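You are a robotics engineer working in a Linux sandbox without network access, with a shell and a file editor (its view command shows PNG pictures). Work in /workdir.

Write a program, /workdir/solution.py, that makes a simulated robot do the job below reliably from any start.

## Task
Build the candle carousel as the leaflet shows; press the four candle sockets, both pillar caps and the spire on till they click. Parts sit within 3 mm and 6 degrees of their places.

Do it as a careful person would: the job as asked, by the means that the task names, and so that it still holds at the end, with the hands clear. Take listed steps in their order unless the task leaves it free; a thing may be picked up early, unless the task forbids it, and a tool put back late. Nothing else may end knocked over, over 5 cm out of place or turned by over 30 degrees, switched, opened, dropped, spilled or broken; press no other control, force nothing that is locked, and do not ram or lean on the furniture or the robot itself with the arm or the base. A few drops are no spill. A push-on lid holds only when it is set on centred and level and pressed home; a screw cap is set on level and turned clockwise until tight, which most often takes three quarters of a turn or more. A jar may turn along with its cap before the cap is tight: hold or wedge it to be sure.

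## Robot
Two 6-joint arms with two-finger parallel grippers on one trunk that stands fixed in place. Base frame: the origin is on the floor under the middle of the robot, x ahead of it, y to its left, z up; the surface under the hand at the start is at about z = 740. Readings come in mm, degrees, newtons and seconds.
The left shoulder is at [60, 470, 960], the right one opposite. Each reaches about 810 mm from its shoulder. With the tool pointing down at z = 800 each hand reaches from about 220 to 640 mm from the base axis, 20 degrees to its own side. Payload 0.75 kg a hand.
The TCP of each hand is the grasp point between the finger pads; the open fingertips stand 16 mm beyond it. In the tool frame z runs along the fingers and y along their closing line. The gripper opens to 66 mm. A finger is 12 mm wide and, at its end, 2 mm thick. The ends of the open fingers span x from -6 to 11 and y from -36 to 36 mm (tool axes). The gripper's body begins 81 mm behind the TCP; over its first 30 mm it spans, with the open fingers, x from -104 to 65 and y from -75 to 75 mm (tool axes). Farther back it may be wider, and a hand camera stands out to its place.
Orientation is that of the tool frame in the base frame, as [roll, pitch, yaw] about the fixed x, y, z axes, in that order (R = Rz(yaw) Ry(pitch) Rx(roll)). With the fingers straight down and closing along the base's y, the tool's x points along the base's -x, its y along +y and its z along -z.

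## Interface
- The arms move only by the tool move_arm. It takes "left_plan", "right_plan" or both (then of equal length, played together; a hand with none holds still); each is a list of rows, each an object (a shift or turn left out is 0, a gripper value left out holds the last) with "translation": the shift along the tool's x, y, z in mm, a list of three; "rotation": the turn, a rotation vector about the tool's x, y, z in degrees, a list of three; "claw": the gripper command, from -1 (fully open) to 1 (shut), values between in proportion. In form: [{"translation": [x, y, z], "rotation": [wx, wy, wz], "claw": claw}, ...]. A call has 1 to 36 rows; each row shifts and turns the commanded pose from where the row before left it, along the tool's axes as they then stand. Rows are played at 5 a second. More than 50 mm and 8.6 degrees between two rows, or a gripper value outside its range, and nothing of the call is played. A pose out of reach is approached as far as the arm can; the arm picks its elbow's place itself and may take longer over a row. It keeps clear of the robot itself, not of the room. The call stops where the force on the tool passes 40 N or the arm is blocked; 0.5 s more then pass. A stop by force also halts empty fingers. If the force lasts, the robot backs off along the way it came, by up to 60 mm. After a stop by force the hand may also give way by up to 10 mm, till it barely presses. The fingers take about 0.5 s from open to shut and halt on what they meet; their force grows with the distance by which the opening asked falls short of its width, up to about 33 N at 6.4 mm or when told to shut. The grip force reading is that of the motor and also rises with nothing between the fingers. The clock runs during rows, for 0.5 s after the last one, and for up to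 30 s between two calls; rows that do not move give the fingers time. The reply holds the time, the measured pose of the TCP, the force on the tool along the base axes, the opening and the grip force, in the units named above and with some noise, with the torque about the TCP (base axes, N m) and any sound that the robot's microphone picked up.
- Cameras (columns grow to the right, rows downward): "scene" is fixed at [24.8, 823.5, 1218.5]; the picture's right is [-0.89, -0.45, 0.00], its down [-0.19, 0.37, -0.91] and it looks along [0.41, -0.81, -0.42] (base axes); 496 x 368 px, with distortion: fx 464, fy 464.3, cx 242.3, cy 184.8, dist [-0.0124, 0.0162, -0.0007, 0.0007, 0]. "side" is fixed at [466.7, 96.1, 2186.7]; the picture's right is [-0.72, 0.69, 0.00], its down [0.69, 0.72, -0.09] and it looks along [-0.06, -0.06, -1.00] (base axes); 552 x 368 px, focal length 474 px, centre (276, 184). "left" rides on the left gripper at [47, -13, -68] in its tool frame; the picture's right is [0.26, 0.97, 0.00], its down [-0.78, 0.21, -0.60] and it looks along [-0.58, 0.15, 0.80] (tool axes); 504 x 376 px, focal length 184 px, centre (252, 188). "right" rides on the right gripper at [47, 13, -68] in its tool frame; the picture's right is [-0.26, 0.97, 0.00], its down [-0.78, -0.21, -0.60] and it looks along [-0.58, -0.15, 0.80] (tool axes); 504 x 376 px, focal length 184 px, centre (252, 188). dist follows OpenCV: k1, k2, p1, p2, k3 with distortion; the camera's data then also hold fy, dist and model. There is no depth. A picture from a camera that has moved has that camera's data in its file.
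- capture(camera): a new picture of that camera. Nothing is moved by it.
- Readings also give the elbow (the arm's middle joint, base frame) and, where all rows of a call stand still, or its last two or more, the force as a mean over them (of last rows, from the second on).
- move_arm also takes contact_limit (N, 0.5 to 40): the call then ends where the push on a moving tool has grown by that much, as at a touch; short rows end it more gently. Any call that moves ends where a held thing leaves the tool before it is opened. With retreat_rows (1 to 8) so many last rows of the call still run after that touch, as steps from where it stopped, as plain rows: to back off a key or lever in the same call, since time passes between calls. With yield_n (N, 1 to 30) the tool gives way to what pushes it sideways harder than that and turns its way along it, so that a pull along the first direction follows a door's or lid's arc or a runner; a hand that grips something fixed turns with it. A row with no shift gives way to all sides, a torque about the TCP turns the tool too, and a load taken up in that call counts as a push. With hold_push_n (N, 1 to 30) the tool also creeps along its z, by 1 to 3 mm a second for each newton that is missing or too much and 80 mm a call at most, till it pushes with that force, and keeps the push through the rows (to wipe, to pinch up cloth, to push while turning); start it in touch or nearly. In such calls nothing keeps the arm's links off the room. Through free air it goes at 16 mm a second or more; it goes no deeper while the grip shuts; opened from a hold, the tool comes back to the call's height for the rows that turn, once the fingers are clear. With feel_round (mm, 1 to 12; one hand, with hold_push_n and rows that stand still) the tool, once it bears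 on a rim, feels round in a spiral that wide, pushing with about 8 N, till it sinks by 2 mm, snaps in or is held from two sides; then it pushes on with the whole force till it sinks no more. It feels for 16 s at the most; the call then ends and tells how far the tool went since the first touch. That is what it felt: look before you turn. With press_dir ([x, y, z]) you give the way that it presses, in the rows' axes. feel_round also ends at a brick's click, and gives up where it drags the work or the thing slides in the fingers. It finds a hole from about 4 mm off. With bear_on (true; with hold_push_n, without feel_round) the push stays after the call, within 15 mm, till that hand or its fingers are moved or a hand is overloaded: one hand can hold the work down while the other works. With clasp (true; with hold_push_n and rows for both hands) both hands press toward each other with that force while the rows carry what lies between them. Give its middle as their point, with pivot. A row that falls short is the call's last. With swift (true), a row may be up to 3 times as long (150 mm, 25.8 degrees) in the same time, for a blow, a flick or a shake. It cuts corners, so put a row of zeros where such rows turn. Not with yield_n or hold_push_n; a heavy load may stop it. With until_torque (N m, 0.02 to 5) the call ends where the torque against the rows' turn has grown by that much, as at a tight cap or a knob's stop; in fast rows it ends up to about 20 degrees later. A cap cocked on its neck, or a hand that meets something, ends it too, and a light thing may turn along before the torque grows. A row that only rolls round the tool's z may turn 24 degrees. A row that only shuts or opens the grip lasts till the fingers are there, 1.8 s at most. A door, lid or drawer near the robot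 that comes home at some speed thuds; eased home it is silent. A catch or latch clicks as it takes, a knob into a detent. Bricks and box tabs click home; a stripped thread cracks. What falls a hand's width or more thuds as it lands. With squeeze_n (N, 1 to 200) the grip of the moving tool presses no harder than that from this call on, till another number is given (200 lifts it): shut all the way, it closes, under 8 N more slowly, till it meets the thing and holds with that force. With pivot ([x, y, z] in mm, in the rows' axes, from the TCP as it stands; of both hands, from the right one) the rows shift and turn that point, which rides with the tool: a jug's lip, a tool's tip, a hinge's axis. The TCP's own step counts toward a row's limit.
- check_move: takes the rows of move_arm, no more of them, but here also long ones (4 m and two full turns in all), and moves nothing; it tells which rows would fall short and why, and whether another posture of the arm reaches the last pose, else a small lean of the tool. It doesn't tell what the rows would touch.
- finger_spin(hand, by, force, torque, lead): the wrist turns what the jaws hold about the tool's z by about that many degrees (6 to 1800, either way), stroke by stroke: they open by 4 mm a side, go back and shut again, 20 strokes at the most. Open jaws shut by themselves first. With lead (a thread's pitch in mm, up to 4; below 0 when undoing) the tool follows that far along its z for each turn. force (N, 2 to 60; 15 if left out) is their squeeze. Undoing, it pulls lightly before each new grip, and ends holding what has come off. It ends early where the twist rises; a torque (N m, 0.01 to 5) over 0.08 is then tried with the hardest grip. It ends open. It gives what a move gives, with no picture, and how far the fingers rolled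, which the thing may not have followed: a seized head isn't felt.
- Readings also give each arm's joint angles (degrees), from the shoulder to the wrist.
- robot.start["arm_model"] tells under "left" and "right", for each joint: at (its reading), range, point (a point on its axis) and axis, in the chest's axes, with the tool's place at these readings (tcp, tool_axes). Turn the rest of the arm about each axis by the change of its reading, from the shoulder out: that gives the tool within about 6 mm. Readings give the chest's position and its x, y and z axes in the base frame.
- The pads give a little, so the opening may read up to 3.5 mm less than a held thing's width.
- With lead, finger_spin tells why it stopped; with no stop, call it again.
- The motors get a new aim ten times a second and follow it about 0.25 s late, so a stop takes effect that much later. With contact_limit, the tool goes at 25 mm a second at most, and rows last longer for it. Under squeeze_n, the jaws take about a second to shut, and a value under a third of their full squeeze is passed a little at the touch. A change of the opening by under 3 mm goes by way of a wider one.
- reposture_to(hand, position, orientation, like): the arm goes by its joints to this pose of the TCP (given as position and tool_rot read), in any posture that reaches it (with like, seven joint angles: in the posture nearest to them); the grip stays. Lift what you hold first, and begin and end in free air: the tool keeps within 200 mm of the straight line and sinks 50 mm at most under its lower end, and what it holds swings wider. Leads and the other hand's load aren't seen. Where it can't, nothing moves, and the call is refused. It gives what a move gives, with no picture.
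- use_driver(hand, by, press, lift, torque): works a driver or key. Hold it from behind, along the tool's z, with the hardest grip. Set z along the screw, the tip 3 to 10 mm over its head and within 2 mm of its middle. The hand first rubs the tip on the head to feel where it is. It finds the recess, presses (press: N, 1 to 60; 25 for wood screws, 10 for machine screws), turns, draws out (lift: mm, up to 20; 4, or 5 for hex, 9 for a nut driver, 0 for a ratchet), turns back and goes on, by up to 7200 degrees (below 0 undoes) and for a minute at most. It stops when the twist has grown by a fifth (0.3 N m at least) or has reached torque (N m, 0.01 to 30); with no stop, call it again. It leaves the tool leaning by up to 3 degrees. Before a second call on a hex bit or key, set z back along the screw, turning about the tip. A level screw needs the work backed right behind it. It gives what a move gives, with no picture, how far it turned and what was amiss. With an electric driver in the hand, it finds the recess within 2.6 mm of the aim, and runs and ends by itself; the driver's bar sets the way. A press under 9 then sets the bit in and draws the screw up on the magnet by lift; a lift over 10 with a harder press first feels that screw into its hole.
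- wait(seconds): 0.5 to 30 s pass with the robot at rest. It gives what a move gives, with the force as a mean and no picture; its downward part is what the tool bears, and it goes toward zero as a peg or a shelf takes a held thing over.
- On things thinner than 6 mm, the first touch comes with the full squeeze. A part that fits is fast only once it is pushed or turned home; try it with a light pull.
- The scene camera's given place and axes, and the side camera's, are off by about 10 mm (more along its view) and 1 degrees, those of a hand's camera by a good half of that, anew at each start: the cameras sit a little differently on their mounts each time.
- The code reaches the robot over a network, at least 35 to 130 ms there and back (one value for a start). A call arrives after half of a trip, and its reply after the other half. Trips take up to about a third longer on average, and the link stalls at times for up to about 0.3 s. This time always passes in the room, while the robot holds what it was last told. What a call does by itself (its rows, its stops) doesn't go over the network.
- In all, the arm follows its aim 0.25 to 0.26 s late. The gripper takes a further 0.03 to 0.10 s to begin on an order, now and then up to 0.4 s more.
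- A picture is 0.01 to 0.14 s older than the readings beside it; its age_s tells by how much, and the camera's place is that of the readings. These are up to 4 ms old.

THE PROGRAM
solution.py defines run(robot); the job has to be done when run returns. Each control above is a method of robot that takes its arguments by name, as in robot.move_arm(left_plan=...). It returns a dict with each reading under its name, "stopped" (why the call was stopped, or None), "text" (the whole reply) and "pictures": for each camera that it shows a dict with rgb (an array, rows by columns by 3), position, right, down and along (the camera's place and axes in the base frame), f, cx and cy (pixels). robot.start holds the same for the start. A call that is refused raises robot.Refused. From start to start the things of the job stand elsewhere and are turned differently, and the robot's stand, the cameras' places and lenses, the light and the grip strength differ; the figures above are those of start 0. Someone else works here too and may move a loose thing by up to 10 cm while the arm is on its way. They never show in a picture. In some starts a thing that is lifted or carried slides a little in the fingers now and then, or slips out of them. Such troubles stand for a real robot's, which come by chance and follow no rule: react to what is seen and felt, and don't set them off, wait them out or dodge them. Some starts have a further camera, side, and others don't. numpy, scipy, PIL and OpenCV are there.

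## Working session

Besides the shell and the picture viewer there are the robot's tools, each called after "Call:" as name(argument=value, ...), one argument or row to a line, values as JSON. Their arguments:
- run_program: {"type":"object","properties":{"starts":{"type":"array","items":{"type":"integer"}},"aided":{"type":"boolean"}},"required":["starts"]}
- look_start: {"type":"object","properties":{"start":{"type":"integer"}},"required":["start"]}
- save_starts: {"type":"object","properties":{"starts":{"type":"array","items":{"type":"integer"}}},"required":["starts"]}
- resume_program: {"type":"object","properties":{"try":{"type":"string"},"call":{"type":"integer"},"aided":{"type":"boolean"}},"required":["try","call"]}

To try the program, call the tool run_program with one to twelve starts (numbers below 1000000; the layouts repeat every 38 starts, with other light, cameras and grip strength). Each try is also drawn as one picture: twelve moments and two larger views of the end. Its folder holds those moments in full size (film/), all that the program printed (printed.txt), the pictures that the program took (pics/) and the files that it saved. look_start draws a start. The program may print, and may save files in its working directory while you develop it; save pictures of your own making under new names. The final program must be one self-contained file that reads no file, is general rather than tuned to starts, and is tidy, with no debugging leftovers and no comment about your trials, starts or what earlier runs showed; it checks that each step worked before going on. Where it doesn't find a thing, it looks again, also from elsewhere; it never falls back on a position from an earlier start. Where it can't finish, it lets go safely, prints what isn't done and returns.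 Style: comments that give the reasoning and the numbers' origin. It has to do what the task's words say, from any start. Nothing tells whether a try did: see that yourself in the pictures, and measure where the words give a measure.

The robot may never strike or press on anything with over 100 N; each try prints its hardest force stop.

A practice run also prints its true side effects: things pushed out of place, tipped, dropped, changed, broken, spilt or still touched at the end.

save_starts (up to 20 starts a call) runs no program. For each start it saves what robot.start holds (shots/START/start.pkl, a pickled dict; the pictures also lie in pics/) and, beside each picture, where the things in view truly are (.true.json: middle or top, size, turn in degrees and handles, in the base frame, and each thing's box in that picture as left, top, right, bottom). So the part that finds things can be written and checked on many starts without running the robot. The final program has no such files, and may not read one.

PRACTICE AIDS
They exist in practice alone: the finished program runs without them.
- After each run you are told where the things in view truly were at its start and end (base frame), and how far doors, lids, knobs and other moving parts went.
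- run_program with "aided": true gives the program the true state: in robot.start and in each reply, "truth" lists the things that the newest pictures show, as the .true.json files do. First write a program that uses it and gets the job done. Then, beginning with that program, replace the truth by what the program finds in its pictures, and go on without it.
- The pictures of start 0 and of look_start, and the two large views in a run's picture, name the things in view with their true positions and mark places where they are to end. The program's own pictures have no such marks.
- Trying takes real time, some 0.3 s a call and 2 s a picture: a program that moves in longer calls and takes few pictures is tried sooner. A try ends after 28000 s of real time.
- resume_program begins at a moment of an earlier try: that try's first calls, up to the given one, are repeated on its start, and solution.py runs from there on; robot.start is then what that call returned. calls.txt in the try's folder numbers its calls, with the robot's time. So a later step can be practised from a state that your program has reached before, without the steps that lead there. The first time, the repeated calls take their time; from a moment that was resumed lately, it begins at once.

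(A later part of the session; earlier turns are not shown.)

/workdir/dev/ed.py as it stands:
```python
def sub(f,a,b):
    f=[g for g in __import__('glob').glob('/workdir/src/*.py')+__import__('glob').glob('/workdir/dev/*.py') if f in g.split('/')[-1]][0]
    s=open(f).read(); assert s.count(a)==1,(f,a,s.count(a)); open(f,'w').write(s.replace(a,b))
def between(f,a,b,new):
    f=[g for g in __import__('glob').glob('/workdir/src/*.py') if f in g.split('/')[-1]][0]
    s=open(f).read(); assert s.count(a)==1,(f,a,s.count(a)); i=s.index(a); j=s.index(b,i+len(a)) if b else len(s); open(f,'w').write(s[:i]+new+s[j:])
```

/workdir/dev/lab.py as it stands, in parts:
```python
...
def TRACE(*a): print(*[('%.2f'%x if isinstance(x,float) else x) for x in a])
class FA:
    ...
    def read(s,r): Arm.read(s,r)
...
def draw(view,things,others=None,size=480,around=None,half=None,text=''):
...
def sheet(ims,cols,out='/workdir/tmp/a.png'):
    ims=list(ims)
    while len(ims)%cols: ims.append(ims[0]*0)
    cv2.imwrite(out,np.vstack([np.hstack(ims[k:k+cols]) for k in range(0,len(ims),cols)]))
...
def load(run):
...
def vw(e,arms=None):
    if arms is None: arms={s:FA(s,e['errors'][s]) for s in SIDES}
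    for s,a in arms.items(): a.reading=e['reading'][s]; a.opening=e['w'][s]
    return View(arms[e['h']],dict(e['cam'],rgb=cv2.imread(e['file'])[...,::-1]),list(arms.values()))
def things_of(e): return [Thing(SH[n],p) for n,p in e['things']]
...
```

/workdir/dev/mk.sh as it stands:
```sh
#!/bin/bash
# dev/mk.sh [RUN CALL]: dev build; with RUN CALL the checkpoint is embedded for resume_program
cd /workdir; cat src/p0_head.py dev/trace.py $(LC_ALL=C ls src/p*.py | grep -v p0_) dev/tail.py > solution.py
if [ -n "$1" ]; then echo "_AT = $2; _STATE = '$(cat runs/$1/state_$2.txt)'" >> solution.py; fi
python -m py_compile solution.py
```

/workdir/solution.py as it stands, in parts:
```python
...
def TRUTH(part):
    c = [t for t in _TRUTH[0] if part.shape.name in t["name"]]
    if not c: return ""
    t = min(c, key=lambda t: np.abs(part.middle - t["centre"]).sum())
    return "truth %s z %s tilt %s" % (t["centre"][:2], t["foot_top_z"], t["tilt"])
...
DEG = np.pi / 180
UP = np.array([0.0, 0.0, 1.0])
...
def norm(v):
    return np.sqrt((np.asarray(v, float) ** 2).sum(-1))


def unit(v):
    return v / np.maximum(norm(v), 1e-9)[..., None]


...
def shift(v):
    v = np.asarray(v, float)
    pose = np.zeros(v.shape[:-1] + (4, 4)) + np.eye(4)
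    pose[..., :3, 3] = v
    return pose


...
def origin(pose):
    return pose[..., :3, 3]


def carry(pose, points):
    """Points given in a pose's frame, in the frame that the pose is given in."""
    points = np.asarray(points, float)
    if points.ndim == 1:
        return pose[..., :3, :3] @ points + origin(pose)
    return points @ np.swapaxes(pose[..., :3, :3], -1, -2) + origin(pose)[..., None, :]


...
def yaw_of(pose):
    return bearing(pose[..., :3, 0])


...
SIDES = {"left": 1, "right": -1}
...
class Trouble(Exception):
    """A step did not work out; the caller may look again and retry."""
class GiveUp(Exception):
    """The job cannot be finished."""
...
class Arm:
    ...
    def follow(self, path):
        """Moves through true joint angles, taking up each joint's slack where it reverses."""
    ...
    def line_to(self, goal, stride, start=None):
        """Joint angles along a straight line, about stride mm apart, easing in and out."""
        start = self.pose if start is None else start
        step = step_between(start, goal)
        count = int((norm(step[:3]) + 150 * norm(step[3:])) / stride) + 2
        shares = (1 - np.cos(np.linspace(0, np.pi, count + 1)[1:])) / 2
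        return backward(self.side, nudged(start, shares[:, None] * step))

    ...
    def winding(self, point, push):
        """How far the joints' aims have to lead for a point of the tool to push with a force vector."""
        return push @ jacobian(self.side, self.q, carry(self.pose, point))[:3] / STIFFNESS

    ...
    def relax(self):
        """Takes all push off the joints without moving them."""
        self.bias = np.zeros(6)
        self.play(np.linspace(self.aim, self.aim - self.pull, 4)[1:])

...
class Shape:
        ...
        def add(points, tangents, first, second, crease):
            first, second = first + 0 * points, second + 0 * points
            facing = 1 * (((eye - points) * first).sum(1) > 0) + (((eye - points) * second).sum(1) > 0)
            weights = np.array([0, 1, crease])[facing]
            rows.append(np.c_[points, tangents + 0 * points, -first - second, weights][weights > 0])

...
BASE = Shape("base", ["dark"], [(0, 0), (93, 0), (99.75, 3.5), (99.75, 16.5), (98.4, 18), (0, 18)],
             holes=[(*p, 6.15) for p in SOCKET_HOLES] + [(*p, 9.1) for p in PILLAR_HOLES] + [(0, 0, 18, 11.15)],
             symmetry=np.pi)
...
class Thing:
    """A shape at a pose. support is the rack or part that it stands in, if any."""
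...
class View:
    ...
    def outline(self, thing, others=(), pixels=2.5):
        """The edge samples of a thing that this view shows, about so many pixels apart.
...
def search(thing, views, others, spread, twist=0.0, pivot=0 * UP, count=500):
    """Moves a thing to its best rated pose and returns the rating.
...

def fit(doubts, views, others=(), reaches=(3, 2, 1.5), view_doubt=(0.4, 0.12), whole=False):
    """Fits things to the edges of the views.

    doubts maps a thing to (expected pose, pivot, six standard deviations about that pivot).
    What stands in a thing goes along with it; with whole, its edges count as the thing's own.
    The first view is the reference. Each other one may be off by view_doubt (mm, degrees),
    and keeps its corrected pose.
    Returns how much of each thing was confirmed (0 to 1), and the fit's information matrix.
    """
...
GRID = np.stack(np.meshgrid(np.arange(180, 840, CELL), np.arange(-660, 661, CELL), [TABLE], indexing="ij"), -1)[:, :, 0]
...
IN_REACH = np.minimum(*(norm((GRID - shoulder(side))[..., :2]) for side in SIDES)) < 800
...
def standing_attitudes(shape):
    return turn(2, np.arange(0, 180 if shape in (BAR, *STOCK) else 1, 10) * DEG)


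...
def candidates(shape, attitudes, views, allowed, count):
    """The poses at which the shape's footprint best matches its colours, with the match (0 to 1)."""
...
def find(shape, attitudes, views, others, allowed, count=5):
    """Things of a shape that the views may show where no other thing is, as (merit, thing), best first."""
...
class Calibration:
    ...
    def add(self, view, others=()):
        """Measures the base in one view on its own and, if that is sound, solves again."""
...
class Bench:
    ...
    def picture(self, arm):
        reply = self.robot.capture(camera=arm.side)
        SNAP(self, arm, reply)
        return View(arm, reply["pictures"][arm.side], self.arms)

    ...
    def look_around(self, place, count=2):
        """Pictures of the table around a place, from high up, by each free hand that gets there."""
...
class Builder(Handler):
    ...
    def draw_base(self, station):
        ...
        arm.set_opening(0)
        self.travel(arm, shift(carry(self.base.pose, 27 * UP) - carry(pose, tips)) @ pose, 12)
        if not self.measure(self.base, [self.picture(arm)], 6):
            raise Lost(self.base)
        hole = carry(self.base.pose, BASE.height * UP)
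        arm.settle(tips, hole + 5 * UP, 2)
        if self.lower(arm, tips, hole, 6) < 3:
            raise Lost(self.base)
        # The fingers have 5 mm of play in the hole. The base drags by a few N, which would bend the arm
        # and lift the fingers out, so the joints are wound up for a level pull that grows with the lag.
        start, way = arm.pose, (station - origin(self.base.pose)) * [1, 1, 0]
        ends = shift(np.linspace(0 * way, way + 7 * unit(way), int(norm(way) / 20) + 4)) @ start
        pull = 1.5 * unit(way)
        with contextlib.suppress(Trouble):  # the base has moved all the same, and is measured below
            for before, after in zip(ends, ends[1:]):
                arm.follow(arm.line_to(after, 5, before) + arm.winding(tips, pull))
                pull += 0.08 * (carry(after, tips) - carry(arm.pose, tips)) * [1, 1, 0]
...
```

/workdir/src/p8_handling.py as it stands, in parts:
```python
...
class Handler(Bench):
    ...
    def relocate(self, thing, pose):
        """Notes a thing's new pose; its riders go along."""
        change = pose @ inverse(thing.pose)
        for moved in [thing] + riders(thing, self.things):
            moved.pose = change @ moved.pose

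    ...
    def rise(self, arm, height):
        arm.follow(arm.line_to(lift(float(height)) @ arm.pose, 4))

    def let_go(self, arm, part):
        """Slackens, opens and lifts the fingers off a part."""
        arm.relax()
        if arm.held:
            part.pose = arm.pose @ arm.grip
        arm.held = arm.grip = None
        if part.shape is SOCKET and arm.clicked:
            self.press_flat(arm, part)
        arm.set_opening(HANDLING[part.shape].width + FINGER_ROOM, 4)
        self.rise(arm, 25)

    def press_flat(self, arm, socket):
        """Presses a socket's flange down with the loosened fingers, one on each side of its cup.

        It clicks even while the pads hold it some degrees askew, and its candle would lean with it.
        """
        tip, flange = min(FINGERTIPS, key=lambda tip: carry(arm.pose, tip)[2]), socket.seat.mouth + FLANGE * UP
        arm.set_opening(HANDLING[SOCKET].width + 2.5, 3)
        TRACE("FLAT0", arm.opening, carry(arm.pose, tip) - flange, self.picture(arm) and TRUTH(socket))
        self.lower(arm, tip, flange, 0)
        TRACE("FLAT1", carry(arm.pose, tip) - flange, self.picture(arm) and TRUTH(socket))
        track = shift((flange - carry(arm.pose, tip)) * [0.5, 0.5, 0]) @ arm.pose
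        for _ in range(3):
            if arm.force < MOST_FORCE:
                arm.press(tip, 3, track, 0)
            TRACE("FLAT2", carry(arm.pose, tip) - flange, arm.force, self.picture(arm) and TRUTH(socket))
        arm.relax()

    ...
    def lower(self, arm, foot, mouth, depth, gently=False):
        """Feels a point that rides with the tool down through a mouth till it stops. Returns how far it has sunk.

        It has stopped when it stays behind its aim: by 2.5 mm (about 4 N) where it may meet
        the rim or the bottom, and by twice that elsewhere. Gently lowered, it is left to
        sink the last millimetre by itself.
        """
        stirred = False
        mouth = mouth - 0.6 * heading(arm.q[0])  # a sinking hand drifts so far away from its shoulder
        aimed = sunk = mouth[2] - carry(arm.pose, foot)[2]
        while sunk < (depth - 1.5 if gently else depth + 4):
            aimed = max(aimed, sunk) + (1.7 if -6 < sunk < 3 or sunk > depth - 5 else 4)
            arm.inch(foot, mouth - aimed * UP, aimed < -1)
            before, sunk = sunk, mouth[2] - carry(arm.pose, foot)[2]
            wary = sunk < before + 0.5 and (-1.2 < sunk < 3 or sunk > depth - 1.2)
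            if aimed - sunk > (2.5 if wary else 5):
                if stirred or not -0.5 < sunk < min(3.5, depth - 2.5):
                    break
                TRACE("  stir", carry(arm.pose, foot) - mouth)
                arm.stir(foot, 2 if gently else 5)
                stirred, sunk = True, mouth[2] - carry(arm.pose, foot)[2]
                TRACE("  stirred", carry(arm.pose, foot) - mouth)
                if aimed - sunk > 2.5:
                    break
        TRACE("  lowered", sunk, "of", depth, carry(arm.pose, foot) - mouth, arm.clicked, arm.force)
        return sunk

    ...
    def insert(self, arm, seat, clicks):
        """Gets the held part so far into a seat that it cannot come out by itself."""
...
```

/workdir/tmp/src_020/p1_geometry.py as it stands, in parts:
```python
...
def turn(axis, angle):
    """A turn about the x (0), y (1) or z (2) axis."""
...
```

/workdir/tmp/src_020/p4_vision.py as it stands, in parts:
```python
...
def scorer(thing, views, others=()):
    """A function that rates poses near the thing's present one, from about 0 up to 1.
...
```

```bash
cd /workdir && cat src/p7_bench.py src/p5_calibration.py
```

```text
# ---------------------------------------------------------------------------
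# The bench: both arms, the things known so far, and looking at them.
# ---------------------------------------------------------------------------
# Survey poses as (reach, bearing toward the middle, hand's yaw off that bearing, tilt).
# Together they show each spot within the arms' reach at least twice. The first is the rest.
SURVEY = [(320, 0, 25, -8), (450, 3, 10, -8), (525, 12, 25, 5), (545, 38, -5, 8), (480, 57, -30, -5),
          (380, 32, 30, -10)]
SURVEY_HEIGHT = ABOVE_EVERYTHING + 60


def survey_pose(side, reach, inward, yaw, tilt):
    sign = -SIDES[side] * DEG
    place = shoulder(side) + reach * heading(sign * inward)
    return shift([*place[:2], SURVEY_HEIGHT]) @ hand_attitude(sign * (inward + yaw), tilt * DEG)


class Bench:
    def __init__(self, robot):
        self.robot = robot
        self.arms = []
        self.arms += [Arm(robot, side, self.arms) for side in SIDES]
        self.things = []
        self.floor = ABOVE_EVERYTHING  # hands stay above this; it drops once the things are known
        self.random = np.random.default_rng(0)
        self.base = self.calibration = self.depth = None

    def other(self, arm):
        return self.arms[1 - self.arms.index(arm)]

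    def space(self, arm, opening=None, alone=False):
        """The room for an arm with what it holds; alone leaves the other arm out."""
        for holder in self.arms:
            if holder.held:
                holder.held.pose = holder.pose @ holder.grip
        return Space(arm.side, opening or arm.opening, [thing for thing in self.things if thing is not arm.held],
                     None if alone else self.other(arm), arm.held and (arm.held.shape, arm.grip), self.floor)

    def travel(self, arm, pose, descent=0, first=True):
        """Goes to a tool pose, the last so many mm straight down so that the slack is taken up.

        If this arm comes first, the other one is sent to its rest when it is in the way.
        """
        above = lift(float(descent)) @ pose
        goal = backward(arm.side, above)
        path, gaps = self.space(arm, alone=first).route(arm.q, goal)
        if first and (self.space(arm).clearance(path[::-3]) < np.minimum(gaps[::-3] - 3, 15)).any():
            self.rest(self.other(arm))
            path, gaps = self.space(arm).route(arm.q, goal)
        arm.anchor()
        arm.follow([*paced(path, gaps), *arm.line_to(pose, 4, above)])
        TRACE("  travel", arm.side, origin(pose), "gap", gaps.min(), "miss", step_between(arm.pose, pose) * [1, 1, 1, 57, 57, 57])

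    def rest(self, arm):
        pose = survey_pose(arm.side, *SURVEY[0])
        if norm(origin(arm.pose - pose)) > 20:
            self.travel(arm, pose, first=False)

    def picture(self, arm):
        reply = self.robot.capture(camera=arm.side)
        SNAP(self, arm, reply)
        return View(arm, reply["pictures"][arm.side], self.arms)

    def viewpoint(self, arm, points, distance, wish, spare=0.0):
        """A free tool pose from which the camera has the points in sight.

        wish(eyes, postures) adds to the candidates' costs. What lies within spare mm before
        a point does not count as hiding it.
        """
        target, mount, other = points.mean(0), origin(camera_mount(arm.side, arm.errors)), self.other(arm)
        yaw, tilt, roll, ahead, aside = self.random.uniform(
            [-80, -15, -25, 0, -25], [80, 70, 25, 36, 25], (4000, 5)).T * DEG
        ranges = self.random.uniform(0.9, 2.2, 4000)
        attitudes = hand_attitude(bearing(target - shoulder(arm.side)) + yaw, tilt) @ turn(0, roll)
        eyes = target - distance * ranges[:, None] * (attitudes @ turn(1, -ahead) @ turn(0, aside))[:, :3, 2]
        poses = shift(eyes) @ attitudes @ shift(-mount)
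        if not other.held and norm((origin(other.pose) - target)[:2]) < 220:
            self.rest(other)

        def blindness(pose):
            eye = carry(pose, mount)
            hands = np.r_[hand_shape(arm.side, FULL_OPENING)[0][:2] @ inverse(pose),
                          hand_shape(other.side, round(other.opening))[0] @ inverse(other.pose)]
            spared = points + spare * unit(eye - points)
            blockers = in_the_way(self.things, eye, target, norm(points - target).max())
            return 8 * (hidden(eye, spared, hands, 3) | hidden(eye, spared, blockers)).mean()

        costs = 3 * (ranges - 1) ** 2 + wish(eyes, backward(arm.side, poses))
        space = self.space(arm, FULL_OPENING)
        cost, pose = space.best(poses, costs, least=15, comfortable=25, judge=blindness)
        TRACE("  viewpoint", arm.side, cost, pose is not None and norm(carry(pose, mount) - target), pose is not None and blindness(pose))
        if pose is None:
            raise Trouble(f"the {arm.side} hand has no place to look from")
        return pose

    def look_from(self, arm, pose):
        self.travel(arm, pose, first=not self.other(arm).held)
        if arm.opening < FULL_OPENING - 3:
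            arm.set_opening(FULL_OPENING)
        return self.picture(arm)

    def survey(self):
        views = []
        for arm in self.arms:
            self.rest(arm)
        for arm in self.arms:
            self.rest(self.other(arm))
            views += [self.look_from(arm, survey_pose(arm.side, *entry)) for entry in SURVEY]
        return views

    def look_around(self, place, count=2):
        """Pictures of the table around a place, from high up, by each free hand that gets there."""
        def sameness(eyes, _):
            earlier = [origin(view.pose) for view in views] + [place]
            return -cdist(eyes, earlier).min(1).clip(0, 200) / 50 - 6 * unit(eyes - place)[:, 2]

        place, views = np.r_[place[:2], TABLE], []
        points = place + np.r_[ring(100, 15, 8), ring(35, 15, 4)]
        for arm in self.arms:
            if not arm.held and norm((place - shoulder(arm.side))[:2]) < 800:
                with contextlib.suppress(Trouble):
                    for _ in range(count):
                        views.append(self.look_from(arm, self.viewpoint(arm, points, 300, sameness, 30)))
        return views

    def calibrate(self, arm, count, distance):
        """Looks at the base from postures unlike the earlier ones till count sightings are sound."""
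        def sameness(eyes, postures):
            earlier = [view.reading for view in views + self.calibration.views(arm)] + [arm.reading]
            return -6 * cdist(postures[:, 1:], np.array(earlier)[:, 1:]).min(1).clip(0, 1.3)

        views = []
        while len(self.calibration.views(arm)) < count:
            if len(views) > 2 * count:
                raise Trouble(f"the {arm.side} camera gets no clear pictures of the base")
            self.rest(self.other(arm))
            rim = carry(self.base.pose, ring(85, 20, 12))
            views.append(self.look_from(arm, self.viewpoint(arm, rim, distance, sameness)))
            self.calibration.add(views[-1], self.things)
        return views

    def stocked(self, pose, rack_shape, views):
        """A rack at a pose with all that belongs in it, and how well the views bear out the latter."""
        rack = Thing(rack_shape, pose)
        stock = [Thing(shape, pose @ slot, rack) for shape, slot in STOCK[rack_shape]]
        expected = np.array([origin(part.pose) for part in stock])
        scores = [search(part, best_views(part, views, stock + [rack], 3), stock + [rack],
                         [10, 10, 0, 0, 0, 0], (part.shape.symmetry or 0) / 2, count=300) for part in stock]
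        # A board's upper and lower edges are easily confused, so the stock tells its place best.
        rack.pose = shift(np.median([origin(part.pose) for part in stock] - expected, axis=0)) @ pose
        return np.mean(scores), [rack] + stock

    def inventory(self, views):
        """All things of the kit as the views show them, and the shapes that are still missing."""
        self.depth = table_depth(views)
        allowed, things, missing = IN_REACH & (self.depth > 0), [self.base], []
        boards = find(CANDLE_RACK, standing_attitudes(CANDLE_RACK), views, things, allowed, 4)
        for shape in STOCK:
            score, found = max((self.stocked(board.pose @ turn(2, yaw), shape, best_views(board, views, [], 6))
                                for _, board in boards[:3] for yaw in (0, np.pi)),
                               key=lambda pair: pair[0], default=(0, []))
            TRACE("  rack", shape.name, score)
            if score > LEAST_SCORE:
                things += found
            else:
                missing.append(shape)
        for shape, count in LOOSE_PARTS.items():
            found = find(shape, standing_attitudes(shape), views, things, allowed, count + 3)[:count]
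            things += [thing for _, thing in found]
            missing += [shape] * (count - len(found))
        return things, missing

    def get_bearings(self):
        """Calibrates both arms and finds the kit, with further looks for whatever is missing."""
        self.things, self.floor = [], ABOVE_EVERYTHING
        views = self.survey()
        spots = candidates(BASE, standing_attitudes(BASE), views, IN_REACH, 1)
        if not spots:
            views += self.look_around(np.array([550.0, 0.0]))
            spots = candidates(BASE, standing_attitudes(BASE), views, IN_REACH, 1)
        if not spots:
            raise Trouble("the base is not to be seen")
        self.base = Thing(BASE, spots[0][0])
        self.calibration = Calibration(self.arms, self.base)
        for view in views:
            self.calibration.add(view)
        for arm in self.arms[::-1]:
            views += self.calibrate(arm, 6, 300)
        for view in views:
            view.recalibrate()
        things, missing = self.inventory(views)
        if missing:
            for place in box_corners((400, 580), (-350, 0, 350), [TABLE]):
                views += self.look_around(place, 1)
            things, missing = self.inventory(views)
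        if missing:
            raise Trouble("not to be seen: " + ", ".join(shape.name for shape in missing))
        self.things, self.floor = things, TABLE
        for arm in self.arms:
            with contextlib.suppress(Trouble):  # close sightings only refine the calibration
                self.calibrate(arm, 9, 180)
        for view in views:
            view.recalibrate()
        for thing in self.things[1:]:
            search(thing, best_views(thing, views, self.things), self.things, [4, 4, 1.5, 0, 0, 0], count=100)

# ---------------------------------------------------------------------------
# Calibration. The base, seen from many postures, is the gauge from which each
# arm's joint offsets and camera mount are worked out anew at every start.
# ---------------------------------------------------------------------------
# Typical sizes of the twelve errors of an arm.
ERROR_SIZES = np.r_[np.array([1.2, 0.6, 0.6, 2.5, 2.5, 1.5]) * DEG, [5.0] * 3, [0.4 * DEG] * 3]


class Calibration:
    def __init__(self, arms, base):
        self.arms, self.base = arms, base
        self.sightings = []  # (view, index into places, base's pose in the camera, weight matrix)
        self.places = []     # x, y and yaw of each place in which the base has stood
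        self.base_moved()

    def base_moved(self):
        self.places.append(np.r_[origin(self.base.pose)[:2], yaw_of(self.base.pose)])

    def views(self, arm):
        return [view for view, *_ in self.sightings if view.arm is arm]

    def add(self, view, others=()):
        """Measures the base in one view on its own and, if that is sound, solves again."""
        view.recalibrate()
        others = [other for other in others if other is not self.base]
        spots = candidates(BASE, standing_attitudes(BASE), [view], norm(GRID - origin(self.base.pose)) < 130, 1)
        if not spots or view.shows(self.base.skin).mean() < 0.55:
            return False
        seen = Thing(BASE, standing(origin(spots[0][0]), yaw_of(self.base.pose)))
        loose = {seen: (seen.pose, 18 * UP, [30, 30, 30, 0.1, 0.1, 10])}
        fit(loose, [view], others, (12, 8, 5, 3))
        search(seen, [view], others, np.zeros(6), BASE.symmetry / 2)
        (confirmed,), matrix = fit(loose, [view], others, (5, 3, 2, 1.5))
        covariance = inverse(matrix)[:6, :6]
        TRACE("sighting", view.arm.side, confirmed, np.sqrt(np.diag(covariance)) * [1, 1, 1, 57, 57, 57])
        # The yaw is known to half a degree only where several holes are in view.
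        if confirmed < 0.6 or covariance[5, 5] > (0.5 * DEG) ** 2:
            return False
        # With six sightings an arm is right to a few mm, so a larger miss is a base that was moved.
        if len(self.views(view.arm)) >= 6 and norm(origin(seen.pose - self.base.pose)[:2]) > 18:
            self.base.pose = on_table(seen.pose)
            self.base_moved()
        self.sightings.append((view, len(self.places) - 1, inverse(view.pose) @ seen.pose,
                               np.linalg.cholesky(inverse(covariance)).T))
        self.solve()
        return True

    def misses(self, unknowns):
        errors, places = unknowns[:24].reshape(2, 12) * ERROR_SIZES, unknowns[24:].reshape(-1, 3)
        rows = []
        for view, index, relative, weight in self.sightings:
            seen = camera_pose(view.arm.side, view.reading, errors[self.arms.index(view.arm)]) @ relative
            x, y, yaw = places[index]
            rows.append(weight @ np.r_[carry(seen, 18 * UP) - [x, y, TABLE + 18], -seen[1, 2], seen[0, 2],
                                       wrap(yaw_of(seen) - yaw, BASE.symmetry)])
        return np.array(rows)

    def solve(self):
        """Gauss-Newton steps in which a sighting that disagrees with the rest loses its weight."""
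        yaws = np.array([yaw_of(camera_pose(view.arm.side, view.reading, view.arm.errors) @ relative)
                         for view, index, relative, _ in self.sightings if index == len(self.places) - 1])
        self.places[-1][2] = min(yaws, key=lambda yaw: abs(wrap(yaws - yaw, BASE.symmetry)).sum())
        unknowns = np.concatenate([arm.errors / ERROR_SIZES for arm in self.arms] + self.places)
        prior = (np.arange(len(unknowns)) < 24).astype(float)
        for tolerance in (100, 25, 8, 5):
            misses = self.misses(unknowns)
            slopes = np.array([(self.misses(unknowns + step) - misses).ravel() / 1e-4
                               for step in 1e-4 * np.eye(len(unknowns))])
            trusted = slopes * np.repeat(1 / (1 + (norm(misses) / tolerance) ** 2), 6)
            unknowns -= np.linalg.solve(trusted @ slopes.T + np.diag(prior + 1e-6),
                                        trusted @ misses.ravel() + prior * unknowns)
        for arm, errors in zip(self.arms, unknowns[:24].reshape(2, 12)):
            arm.errors = errors * ERROR_SIZES
        self.places = list(unknowns[24:].reshape(-1, 3))
        self.base.pose = standing(np.r_[self.places[-1][:2], TABLE], self.places[-1][2])
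```

```bash
cd /workdir && grep -v "inch\|travel\|viewpoint\|candidate" runs/021_start183/trace.txt | awk '/#55 /{f=1} f{print} /DRAWN/{exit}' | cut -c1-110 | tr '\n' '~' | sed 's/~  #/ #/g' | tr '~' '\n' | grep -v "measure \(tree\|pillar\|fan\|candle 0\|turnt\|bush\|spire\|cross\)"| head -60; python - <<'E'
import sys; sys.path.insert(0,'/workdir/dev')
from lab import *
L=load('021_start183')
sheet([cv2.resize(cv2.imread(L[n]['file'])[::-1,::-1],None,fx=.7,fy=.7) for n in (8,9,12,13,57,59)],3)
E
cat src/p4b_finding.py | sed -n 1,75p
```

```text
  #55 left
   measure base 0.85 [-0.2 0.2 -0.3] 0.99 #56 left
   measure base 0.69 [0.2 0.2 -0.0] 0.95
  lowered 6.38 of 6 [1.9 -1.5 -6.4] False 5.17
  leg [2.7 0.6 4.0] [-1.7 -0.4 0.0] 10.47
  leg [4.8 1.5 6.2] [-2.0 -0.6 0.0] 10.04
  leg [5.6 1.8 6.5] [-2.5 -0.7 0.0] 10.07
  leg [1.2 -2.5 7.1] [-2.6 -0.5 0.0] 7.39
  leg [0.7 -2.0 7.3] [-2.6 -0.3 0.0] 8.38
  leg [2.7 -1.5 7.5] [-2.9 -0.2 0.0] 8.90
  leg [-2.0 -5.7 9.3] [-2.7 0.2 0.0] 7.60
  leg [-1.8 -5.8 9.4] [-2.6 0.7 0.0] 5.78
  leg [2.0 -2.6 9.4] [-2.7 0.9 0.0] 5.65
  leg [2.4 -2.1 9.3] [-2.9 1.1 0.0] 6.94
  leg [-1.5 -0.4 5.9] [-2.8 1.1 0.0] 4.16 #57 left
   measure base 0.11 [-0.4 3.1 -0.6] 0.12
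TROUBLE the base is not where it was #58 left #59 left #60 right #61 right
   measure base 0.10 [0.4 2.6 -0.3] 0.17
   carrier [-0.1 0.0 -0.6 0.2 -0.0 -0.4] 0.83
   measure candle rack 0.53 [-1.2 0.8 -0.8] 0.79
   measure candle socket 0.15 [1.2 -2.0 1.5] 0.62
   measure candle socket 0.16 [2.0 -2.0 -0.3] 0.63
   measure candle socket 0.20 [0.6 -0.9 0.6] 0.69
   measure candle socket 0.31 [-0.0 1.3 0.8] 0.74
   measure candle socket 0.15 [1.9 -0.6 1.2] 0.62
FOUND candle socket [347.3 318.7 774.0] 107.25 0.91
   measure candle socket 0.29 [-1.2 0.8 -0.8] 0.49
   measure candle socket 0.17 [2.3 -1.8 0.1] 0.65
FOUND candle socket [346.9 318.1 774.1] 107.25 0.91
   measure candle socket 0.30 [-0.3 0.8 -0.3] 0.49 #62 left #63 left
   measure base 0.68 [-0.0 -0.3 0.1] 0.84
   measure candle rack 0.65 [1.9 -1.2 1.7] 0.93
   measure candle socket 0.35 [-0.6 1.1 -1.0] 0.78
   measure candle socket 0.37 [-0.5 -0.4 -0.6] 0.81
   measure candle socket 0.14 [1.6 2.3 -1.8] 0.45
   measure candle socket 0.35 [2.5 -0.2 0.1] 0.74
FOUND candle socket [352.0 335.4 756.0] 0.00 1.01
   measure candle socket 0.35 [-0.2 -0.7 -4.6] 0.80
STATE 293 t 568.50 real 453.30 cpu 25.34
STATION [469.8 16.2 739.5] [404.0 4.0 740.0] -82.58 #64 left
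   measure base 0.70 [-0.0 0.1 -0.4] 0.81 #65 left
   measure base 0.61 [0.0 0.6 -0.0] 0.79
  lowered 6.57 of 6 [1.4 -1.6 -6.6] False 10.76
  leg [3.0 -0.1 2.2] [-1.7 -0.3 0.0] 11.02
  leg [3.2 -0.1 4.9] [-2.0 -0.3 0.0] 11.28
  leg [4.5 1.2 6.0] [-2.3 -0.4 0.0] 7.97
  leg [2.7 1.0 6.2] [-2.5 -0.5 0.0] 8.30
  leg [3.0 -2.0 5.9] [-2.8 -0.3 0.0] 7.52
  leg [-0.6 -2.2 5.8] [-2.7 -0.1 0.0] 8.91 #66 left
   measure base 0.67 [1.9 2.1 -0.2] 0.80
DRAWN [403.2 3.6 738.9] -81.98

# ---------------------------------------------------------------------------
# Finding. Colours from many views are laid over each other on a grid of the table.
# Where they match a shape's footprint, the shape's edges are looked for.
# ---------------------------------------------------------------------------
CELL = 4.0
GRID = np.stack(np.meshgrid(np.arange(180, 840, CELL), np.arange(-660, 661, CELL), [TABLE], indexing="ij"), -1)[:, :, 0]
LEAST_SCORE = 0.24  # a thing that is there scores 0.3 to 0.8, clutter and bare table less
IN_REACH = np.minimum(*(norm((GRID - shoulder(side))[..., :2]) for side in SIDES)) < 800


def from_above(views, colours, height):
    """A map over GRID of how far the views agree on some colours at a height over the table."""
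    total, count = np.zeros(GRID.shape[:2]), np.full(GRID.shape[:2], 0.2)
    for view in views:
        pixels = view.project(GRID[view.coverage] + height * UP)
        total[view.coverage] += sample(view.colour_of(colours), pixels)
        count += view.coverage
    return total / count


def footprint(points, corner, size):
    """The cells that the points' hull covers, in a grid of that size whose first cell is at corner."""
    mask = np.zeros(size, np.uint8)
    hull = cv2.convexHull(((points - corner)[:, 1::-1] * 4 / CELL).round().astype(np.int32))
    return cv2.fillConvexPoly(mask, hull, 1, shift=2)


def taken_by(things):
    return sum((footprint(thing.skin, GRID[0, 0], GRID.shape[:2]) for thing in things), 0 * GRID[..., 0]) > 0


def standing_attitudes(shape):
    return turn(2, np.arange(0, 180 if shape in (BAR, *STOCK) else 1, 10) * DEG)


def fallen_attitudes(shape):
    """For each way in which a shape can lie on its side, its attitudes with the middle over the origin."""
    if shape is BAR:
        return [standing_attitudes(BAR) @ lift(10.75) @ turn(0, np.pi / 2) @ shift(-BAR.middle)]
    side = np.c_[norm(shape.skin[:, :2]), shape.skin[:, 2]].round(1)
    weight = np.r_[0, np.average(side[:, 1], weights=side[:, 0])]
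    corners = cv2.approxPolyDP(cv2.convexHull(np.r_[side, side * [-1, 1]].astype(np.float32)), 0.3, True)[:, 0]
    ways = []
    for a, b in zip(corners, np.roll(corners, -1, 0)):
        out, up = unit(b - a)[::-1] * [1, -1]
        if out > 0.1 and -2 < (weight - a) @ unit(b - a) < norm(b - a) + 2:
            pose = lift(a @ [out, up]) @ turn(1, np.arctan2(out, -up))
            ways.append(turn(2, np.arange(0, 360, 10) * DEG) @ shift(carry(pose, shape.middle) * [-1, 0, 0]) @ pose)
    return ways


def candidates(shape, attitudes, views, allowed, count):
    """The poses at which the shape's footprint best matches its colours, with the match (0 to 1)."""
    level = np.percentile(carry(attitudes[0], shape.skin)[:, 2], 60)
    colour = from_above(views, shape.colours, level).astype(np.float32)
    half = int(shape.size / CELL) + 6
    matches = []
    for attitude in attitudes:
        inner = footprint(carry(attitude, shape.skin), -half * CELL, (2 * half + 1,) * 2)
        outer = cv2.dilate(inner, np.ones((9, 9))) - cv2.dilate(inner, np.ones((3, 3)))
        matches.append(cv2.filter2D(colour, -1, inner / inner.sum() - outer / outer.sum()))
    match, best, found = np.max(matches, 0) * allowed, np.argmax(matches, 0), []
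    while len(found) < count and match.max() > 0.08:
        cell = np.unravel_index(match.argmax(), match.shape)
        found.append((shift(GRID[cell]) @ attitudes[best[cell]], match[cell]))
        match[norm(GRID - GRID[cell]) < max(0.6 * shape.size, 20)] = 0
    return found


def best_views(thing, views, others, count=4):
    """The views that show the most of a thing's outline."""
    shown = [len(view.outline(thing, others, 4)[1]) for view in views]
    return [views[i] for i in np.argsort(shown)[::-1][:count] if shown[i]]
```

View /workdir/tmp/a.png

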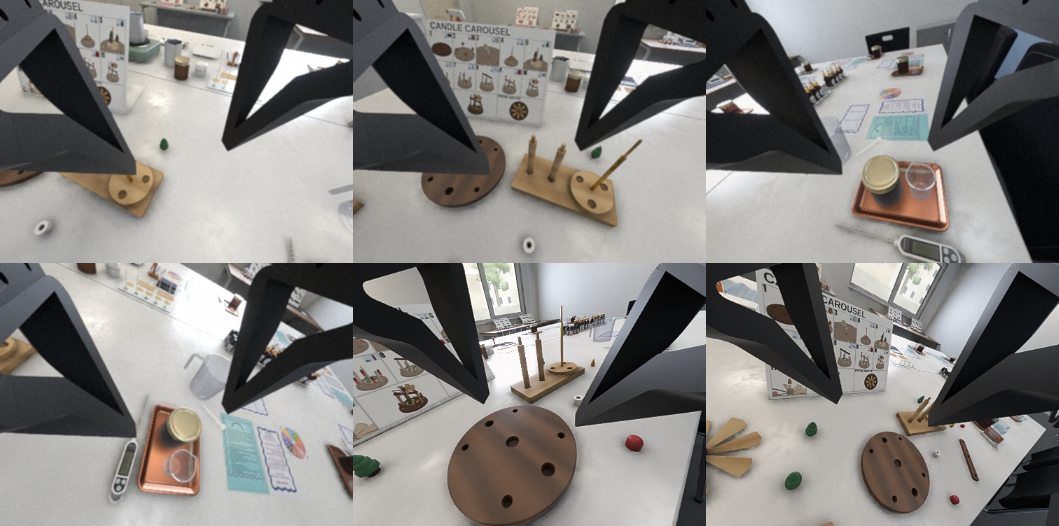

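```bash
cd /workdir && sed -n 75,110p src/p4b_finding.py; for f in runs/02[01]_*/trace.txt; do echo -n "$(echo $f | cut -c6-17) snd $(awk '/#12 /{exit} /^sighting/{if($3>0.6 && $9+0<0.5) n++} END{print n+0}' $f) z:"; grep "^  leg" $f | sed 's/.*leg \[\([^]]*\)\].*/\1/' | awk '{printf " %.0f/%.0f",$3,$1}'; echo; done; for f in runs/01[789]_*/trace.txt; do awk '/#12 /{exit} /^sighting/{if($3>0.6 && $9+0<0.5) n++} END{printf "%d ",n+0}' $f; done
```

```text
def find(shape, attitudes, views, others, allowed, count=5):
    """Things of a shape that the views may show where no other thing is, as (merit, thing), best first."""
    found, level = [], carry(attitudes[0], shape.skin)[:, 2].min()
    taken = taken_by([other for other in others if other.skin[:, 2].max() > TABLE + level + 6])
    for pose, match in candidates(shape, attitudes, views, allowed & ~taken, count):
        thing = Thing(shape, pose)
        near = best_views(thing, views, others)
        spread = 6 + shape.size / 12
        search(thing, near, others, [spread, spread, 0, 0, 0, 7 * DEG * (len(attitudes) > 1)],
               (shape.symmetry or 0) / 2 * (len(attitudes) == 1), shape.middle)
        score = search(thing, near, others, [2, 2, 1.5, 0, 0, 0], count=60)
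        # The search may end on a neighbour's edges: a rack's shaded wall looks like the cross bar.
        body = np.r_[thing.skin, (thing.skin + thing.middle) / 2]
        buried = max([(distance_to(other.solids, body) < -2.5).mean() for other in others], default=0)
        TRACE("    candidate", shape.name, origin(thing.pose), match, score, len(near), buried)
        if score > LEAST_SCORE and buried < 0.04:
            found.append((score + match, thing))
    found.sort(key=lambda pair: -pair[0])
    return [(merit, thing) for i, (merit, thing) in enumerate(found)
            if all(norm(thing.middle - better.middle) > shape.size for _, better in found[:i])]


def table_depth(views):
    """A map over GRID of how far each cell lies behind the table's front edge."""
    rise = np.gradient(cv2.GaussianBlur(from_above(views, ["table"], 0), (0, 0), 1), axis=0)
    columns = np.flatnonzero(abs(GRID[0, :, 1]) < 450)
    lines = itertools.product(range(len(GRID) // 2), np.linspace(-0.15, 0.15, 31))
    row, slope = max(lines, key=lambda line: rise[
        (line[0] + line[1] * GRID[0, columns, 1] / CELL).round().astype(int).clip(0), columns].sum())
    return GRID[..., 0] - GRID[row, 0, 0] - slope * GRID[..., 1]

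020_start190 snd 6 z: 3/1 5/3 6/4 6/6
020_start191 snd 6 z: 2/2 4/4 4/3 5/2 6/1 5/12 5/6 5/5
020_start193 snd 6 z: 2/0 4/4 5/4 6/3
020_start196 snd 5 z: 3/3 4/2 5/3 7/4 7/3 7/2 7/1 8/-2 7/4 7/15 7/-10 7/3
020_start197 snd 6 z: 4/3 6/4 7/5 7/1 7/-0 8/1 8/3 8/1 8/1 8/1
020_start198 snd 5 z: 3/-0 3/8 4/5 4/7 4/6 4/3 5/-3 5/2 5/4
020_start200 snd 6 z: 4/2 6/4 6/6 6/1 7/1 6/1 6/-2 7/2 7/1 7/2
020_start207 snd 5 z: 1/4 3/3 3/10 3/5 3/4 3/4 3/-12 3/-1 2/4 3/5
020_start215 snd 6 z: 3/2 6/5 6/3 6/1 6/2 6/1 6/2 6/2 7/1 7/0 7/0
020_start217 snd 6 z: 2/3 4/4 6/4 7/-0 7/5 7/3 7/2 8/1 8/2 8/1 8/0
020_start219 snd 6 z: 3/1 4/4 5/4 6/5 6/3 7/4 7/4 7/0
020_start225 snd 5 z: 2/4 4/5 6/6 7/3 7/2 7/2 7/2 7/0 7/-0 7/1 7/2 7/10 7/10 7/-3
021_start153 snd 6 z: 3/1 5/4 6/4 6/4 6/0 6/1 6/1 6/-0
021_start164 snd 6 z: 4/2 6/5 7/4 7/3 7/1 6/4 7/-0 6/2 7/2 7/3
021_start165 snd 6 z: 3/2 5/5 6/4 7/2 7/3 7/1 6/0 7/-0 6/4 6/1 7/1
021_start178 snd 6 z: 4/1 6/3 7/6 6/2 7/3 7/2 7/2 7/3 7/3 7/1 7/2 7/-1
021_start180 snd 6 z:
021_start181 snd 5 z: 3/3 5/4 6/4 6/4 6/3 7/3 7/1 7/1
021_start183 snd 0 z: 4/3 6/5 6/6 7/1 7/1 8/3 9/-2 9/-2 9/2 9/2 6/-2 2/3 5/3 6/4 6/3 6/3 6/-1
021_start189 snd 6 z: 4/2 5/5 7/6 7/2 7/-2 7/2 8/3
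6 4 6 6 7 6 7 5 6 6 6 6 6 4 6 6 6 6 6 6 6 3 6 6 6 6 6 6 6 6 6 6 6 6 5 6 
```

```bash
cd /workdir && python - <<'E'
import sys; sys.path.insert(0,'dev')
from ed import *
sub('p4b','''        spread = 6 + shape.size / 12
        search(thing, near, others, [spread, spread, 0, 0, 0, 7 * DEG * (len(attitudes) > 1)],
               (shape.symmetry or 0) / 2 * (len(attitudes) == 1), shape.middle)
''','''        spread, twist = 6 + shape.size / 12, (shape.symmetry or 0) / 2 * (len(attitudes) == 1)
        search(thing, near, others, [spread, spread, 0, 0, 0, 7 * DEG * (len(attitudes) > 1)], twist, shape.middle)
        if twist:  # only two holes tell the base from itself turned by a quarter, so this gets a search of its own
            search(thing, near, others, np.zeros(6), twist)
''')
between('p7','''        spots = candidates(BASE, standing_attitudes(BASE), views, IN_REACH, 1)
        if not spots:
            views +=''','''        for arm in self.arms[::-1]:''','''        if not self.find_base(views):
            views += self.look_around(np.array([550.0, 0.0]))
            if not self.find_base(views):
                raise Trouble("the base is not to be seen")
''')
sub('p7','''    def get_bearings(self):''','''    def find_base(self, views):
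        """Begins the calibration on the base; false if it is not seen. A tray may share its colour, not its holes."""
        for pose, _ in candidates(BASE, standing_attitudes(BASE), views, IN_REACH, 4):
            self.base = Thing(BASE, pose)
            self.calibration = Calibration(self.arms, self.base)
            if sum(self.calibration.add(view) for view in views):
                return True
        return False

    def get_bearings(self):''')
between('p9','''        # The fingers have 5 mm of play in the hole.''','''        arm.relax()
        self.rise(arm, 30)''','''        # The base drags by a few N, which would bend the arm and make the slanting fingers climb out.
        # So the joints are wound up for a pull along the way and downward that grows with the hand's lag.
        start, way = arm.pose, (station - origin(self.base.pose)) * [1, 1, 0]
        ends = shift(np.linspace(0 * way, way + 5 * unit(way), int(norm(way) / 20) + 4)) @ start
        pull = 1.5 * unit(way) - 2 * UP
        with contextlib.suppress(Trouble):  # the base has moved all the same, and is measured below
            for before, after in zip(ends, ends[1:]):
                arm.follow(arm.line_to(after, 5, before) + arm.winding(tips, pull))
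                pull = np.clip(pull + carry(after - arm.pose, tips) * [0.08, 0.08, 0.2], [-7, -7, -5], [7, 7, -1])
                TRACE("  leg", carry(arm.pose - after, tips), pull, arm.force)
        self.relocate(self.base, shift((origin(arm.pose - start) - 2 * unit(way)) * [1, 1, 0]) @ self.base.pose)
''')
s=open('src/p8_handling.py').read()
import re
s=re.sub(r' *TRACE\("FLAT[01].*\n','',s).replace(', arm.force, self.picture(arm) and TRUTH(socket))',', arm.force)')
open('src/p8_handling.py','w').write(s)
E
python - <<'E'
import sys; sys.path.insert(0,'/workdir/dev')
import lab
from lab import *
lab.TRACE=lambda *a:0
for run,N in (('021_start180',range(26,30)),('021_start183',range(58,62))):
    L=load(run); V=[vw(L[n]) for n in N]; T=things_of(L[N[0]])
    for W in (V,V[:2],V[2:],V[:1]):
        f=find(BASE,standing_attitudes(BASE),W,T[1:],norm(GRID-origin(T[0].pose))<350,2); print([(round(m,2),origin(t.pose).round(),round(yaw_of(t.pose)/DEG)) for m,t in f])
E
dev/mk.sh && cat >> solution.py <<'E'
Builder.open_step = lambda self: None if self.prepared else 1
def _stop(self, *a): raise GiveUp("dev stop")
_prep = Builder.prepare
def _p2(self): _prep(self); _stop(self)
Builder.prepare = _p2
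E
```

```text
[(np.float64(1.37), array([406.,  -4., 740.]), -2)]
[(np.float64(1.49), array([406.,  -4., 740.]), 88)]
[(np.float64(1.1), array([405.,  -4., 740.]), -2)]
[(np.float64(1.46), array([406.,  -4., 740.]), -92)]
[(np.float64(1.7), array([470.,  16., 740.]), 7)]
[(np.float64(1.67), array([470.,  16., 740.]), 7)]
[(np.float64(1.65), array([470.,  16., 739.]), -173)]
[(np.float64(1.6), array([470.,  16., 739.]), -173)]
```

```bash
cd /workdir && python - <<'E'
import sys; sys.path.insert(0,'/workdir/dev')
import lab
from lab import *
L=load('021_start180'); V=[vw(L[n]) for n in range(26,30)]; T=things_of(L[26])
t=find(BASE,standing_attitudes(BASE),V,T[1:],norm(GRID-origin(T[0].pose))<350,2)[0][1]
tw=np.array([-90,-45,-10,-3,0,3,45,87,90,93])*DEG
for v in V: print(scorer(t,[v],T[1:])(t.pose+0*turn(2,tw),tw))
sheet([draw(v,[t],T[1:],size=300) for v in V],4)
E
```

```text
    candidate base [405.67  -4.09 739.81] 0.66710854 0.71 4 0.00
    candidate base [467.31 -42.41 740.11] 0.34169897 0.06 4 0.00
[0.76 0.53 0.58 0.6  0.74 0.59 0.54 0.62 0.76 0.61]
[0.58 0.43 0.47 0.48 0.65 0.51 0.43 0.5  0.66 0.48]
[0.63 0.37 0.44 0.45 0.64 0.45 0.39 0.45 0.53 0.44]
[0.5  0.43 0.47 0.47 0.62 0.46 0.43 0.57 0.69 0.53]
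```

View /workdir/tmp/a.png

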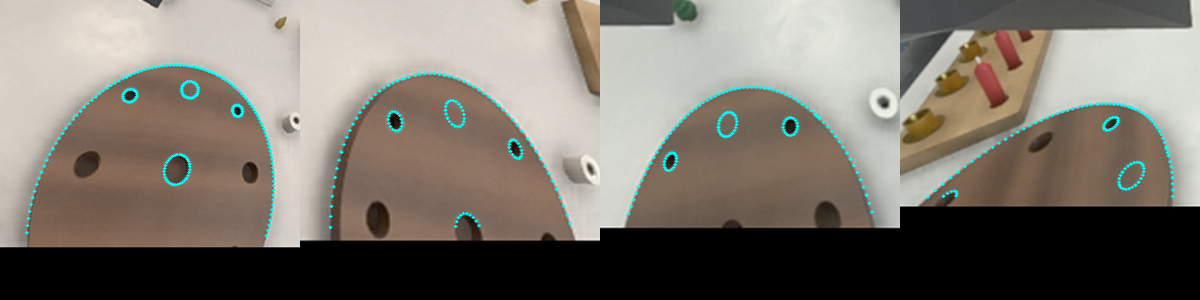

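```bash
cd /workdir && python - <<'E'
import sys; sys.path.insert(0,'dev')
from ed import *
sub('p4b','''        if twist:  # only two holes tell the base from itself turned by a quarter, so this gets a search of its own
            search(thing, near, others, np.zeros(6), twist)
''','''        if twist:
            search_twist(thing, near, others)
''')
sub('p5','search(seen, [view], others, np.zeros(6), BASE.symmetry / 2)','search_twist(seen, [view], others)')
sub('p4_','''def fit(doubts,''','''def search_twist(thing, views, others):
    """Turns a thing about its own axis to its best rated pose.

    Only two holes tell the base from itself turned by a quarter. Which holes a picture can
    show changes with the twist, so each eighth of the range is searched with its own outline.
    """
    sector = thing.shape.symmetry / 8
    probes = [Thing(thing.shape, thing.pose @ turn(2, k * sector)) for k in range(8)]
    thing.pose = max(probes, key=lambda probe: search(probe, views, others, np.zeros(6), sector / 2, count=60)).pose


def fit(doubts,''')
E
python - <<'E' | grep -v candidate
import sys; sys.path.insert(0,'/workdir/dev')
import lab
from lab import *
for run,N in (('021_start180',range(26,30)),('021_start183',range(58,62))):
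    L=load(run); V=[vw(L[n]) for n in N]; T=things_of(L[N[0]])
    for W in (V,V[:2],V[2:],V[:1],V[3:]):
        f=find(BASE,standing_attitudes(BASE),W,T[1:],norm(GRID-origin(T[0].pose))<350,2); print([(round(m,2),origin(t.pose).round(),round(yaw_of(t.pose)/DEG)) for m,t in f])
lab.TRACE=lambda *a:0
class B(Bench):
    def __init__(s): s.arms=[FA(x) for x in SIDES]
for run in ['021_start183','021_start180','020_start225','019_start187','018_start171']:
    L=load(run); b=B(); A={a.side:a for a in b.arms}; V=[vw(e,A) for e in L[:12]]; t=time.time()
    print(run,b.find_base(V),origin(b.base.pose).round(),round(yaw_of(b.base.pose)/DEG),len(b.calibration.sightings),round(time.time()-t,1))
E
dev/mk.sh && cat >> solution.py <<'E'
_prep = Builder.prepare
def _p2(self): _prep(self); raise GiveUp("dev stop")
Builder.prepare = _p2
E
```

```text
[(np.float64(1.52), array([406.,  -4., 740.]), 88)]
[(np.float64(1.5), array([406.,  -4., 740.]), 88)]
[(np.float64(1.27), array([406.,  -4., 740.]), 88)]
[(np.float64(1.46), array([406.,  -4., 740.]), 88)]
[(np.float64(1.04), array([405.,  -4., 740.]), 88)]
[(np.float64(1.7), array([470.,  16., 740.]), 8)]
[(np.float64(1.67), array([470.,  16., 740.]), 7)]
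[(np.float64(1.65), array([470.,  16., 739.]), -173)]
[(np.float64(1.6), array([470.,  16., 739.]), 7)]
[(np.float64(1.55), array([470.,  17., 740.]), 8)]
021_start183 True [565.  44. 740.] 6 6 2.1
021_start180 True [473.   1. 740.] 88 6 1.6
020_start225 True [582. 146. 740.] 96 5 1.4
019_start187 True [581. 148. 740.] 96 5 1.6
018_start171 True [414. -36. 740.] 5 3 0.9
```

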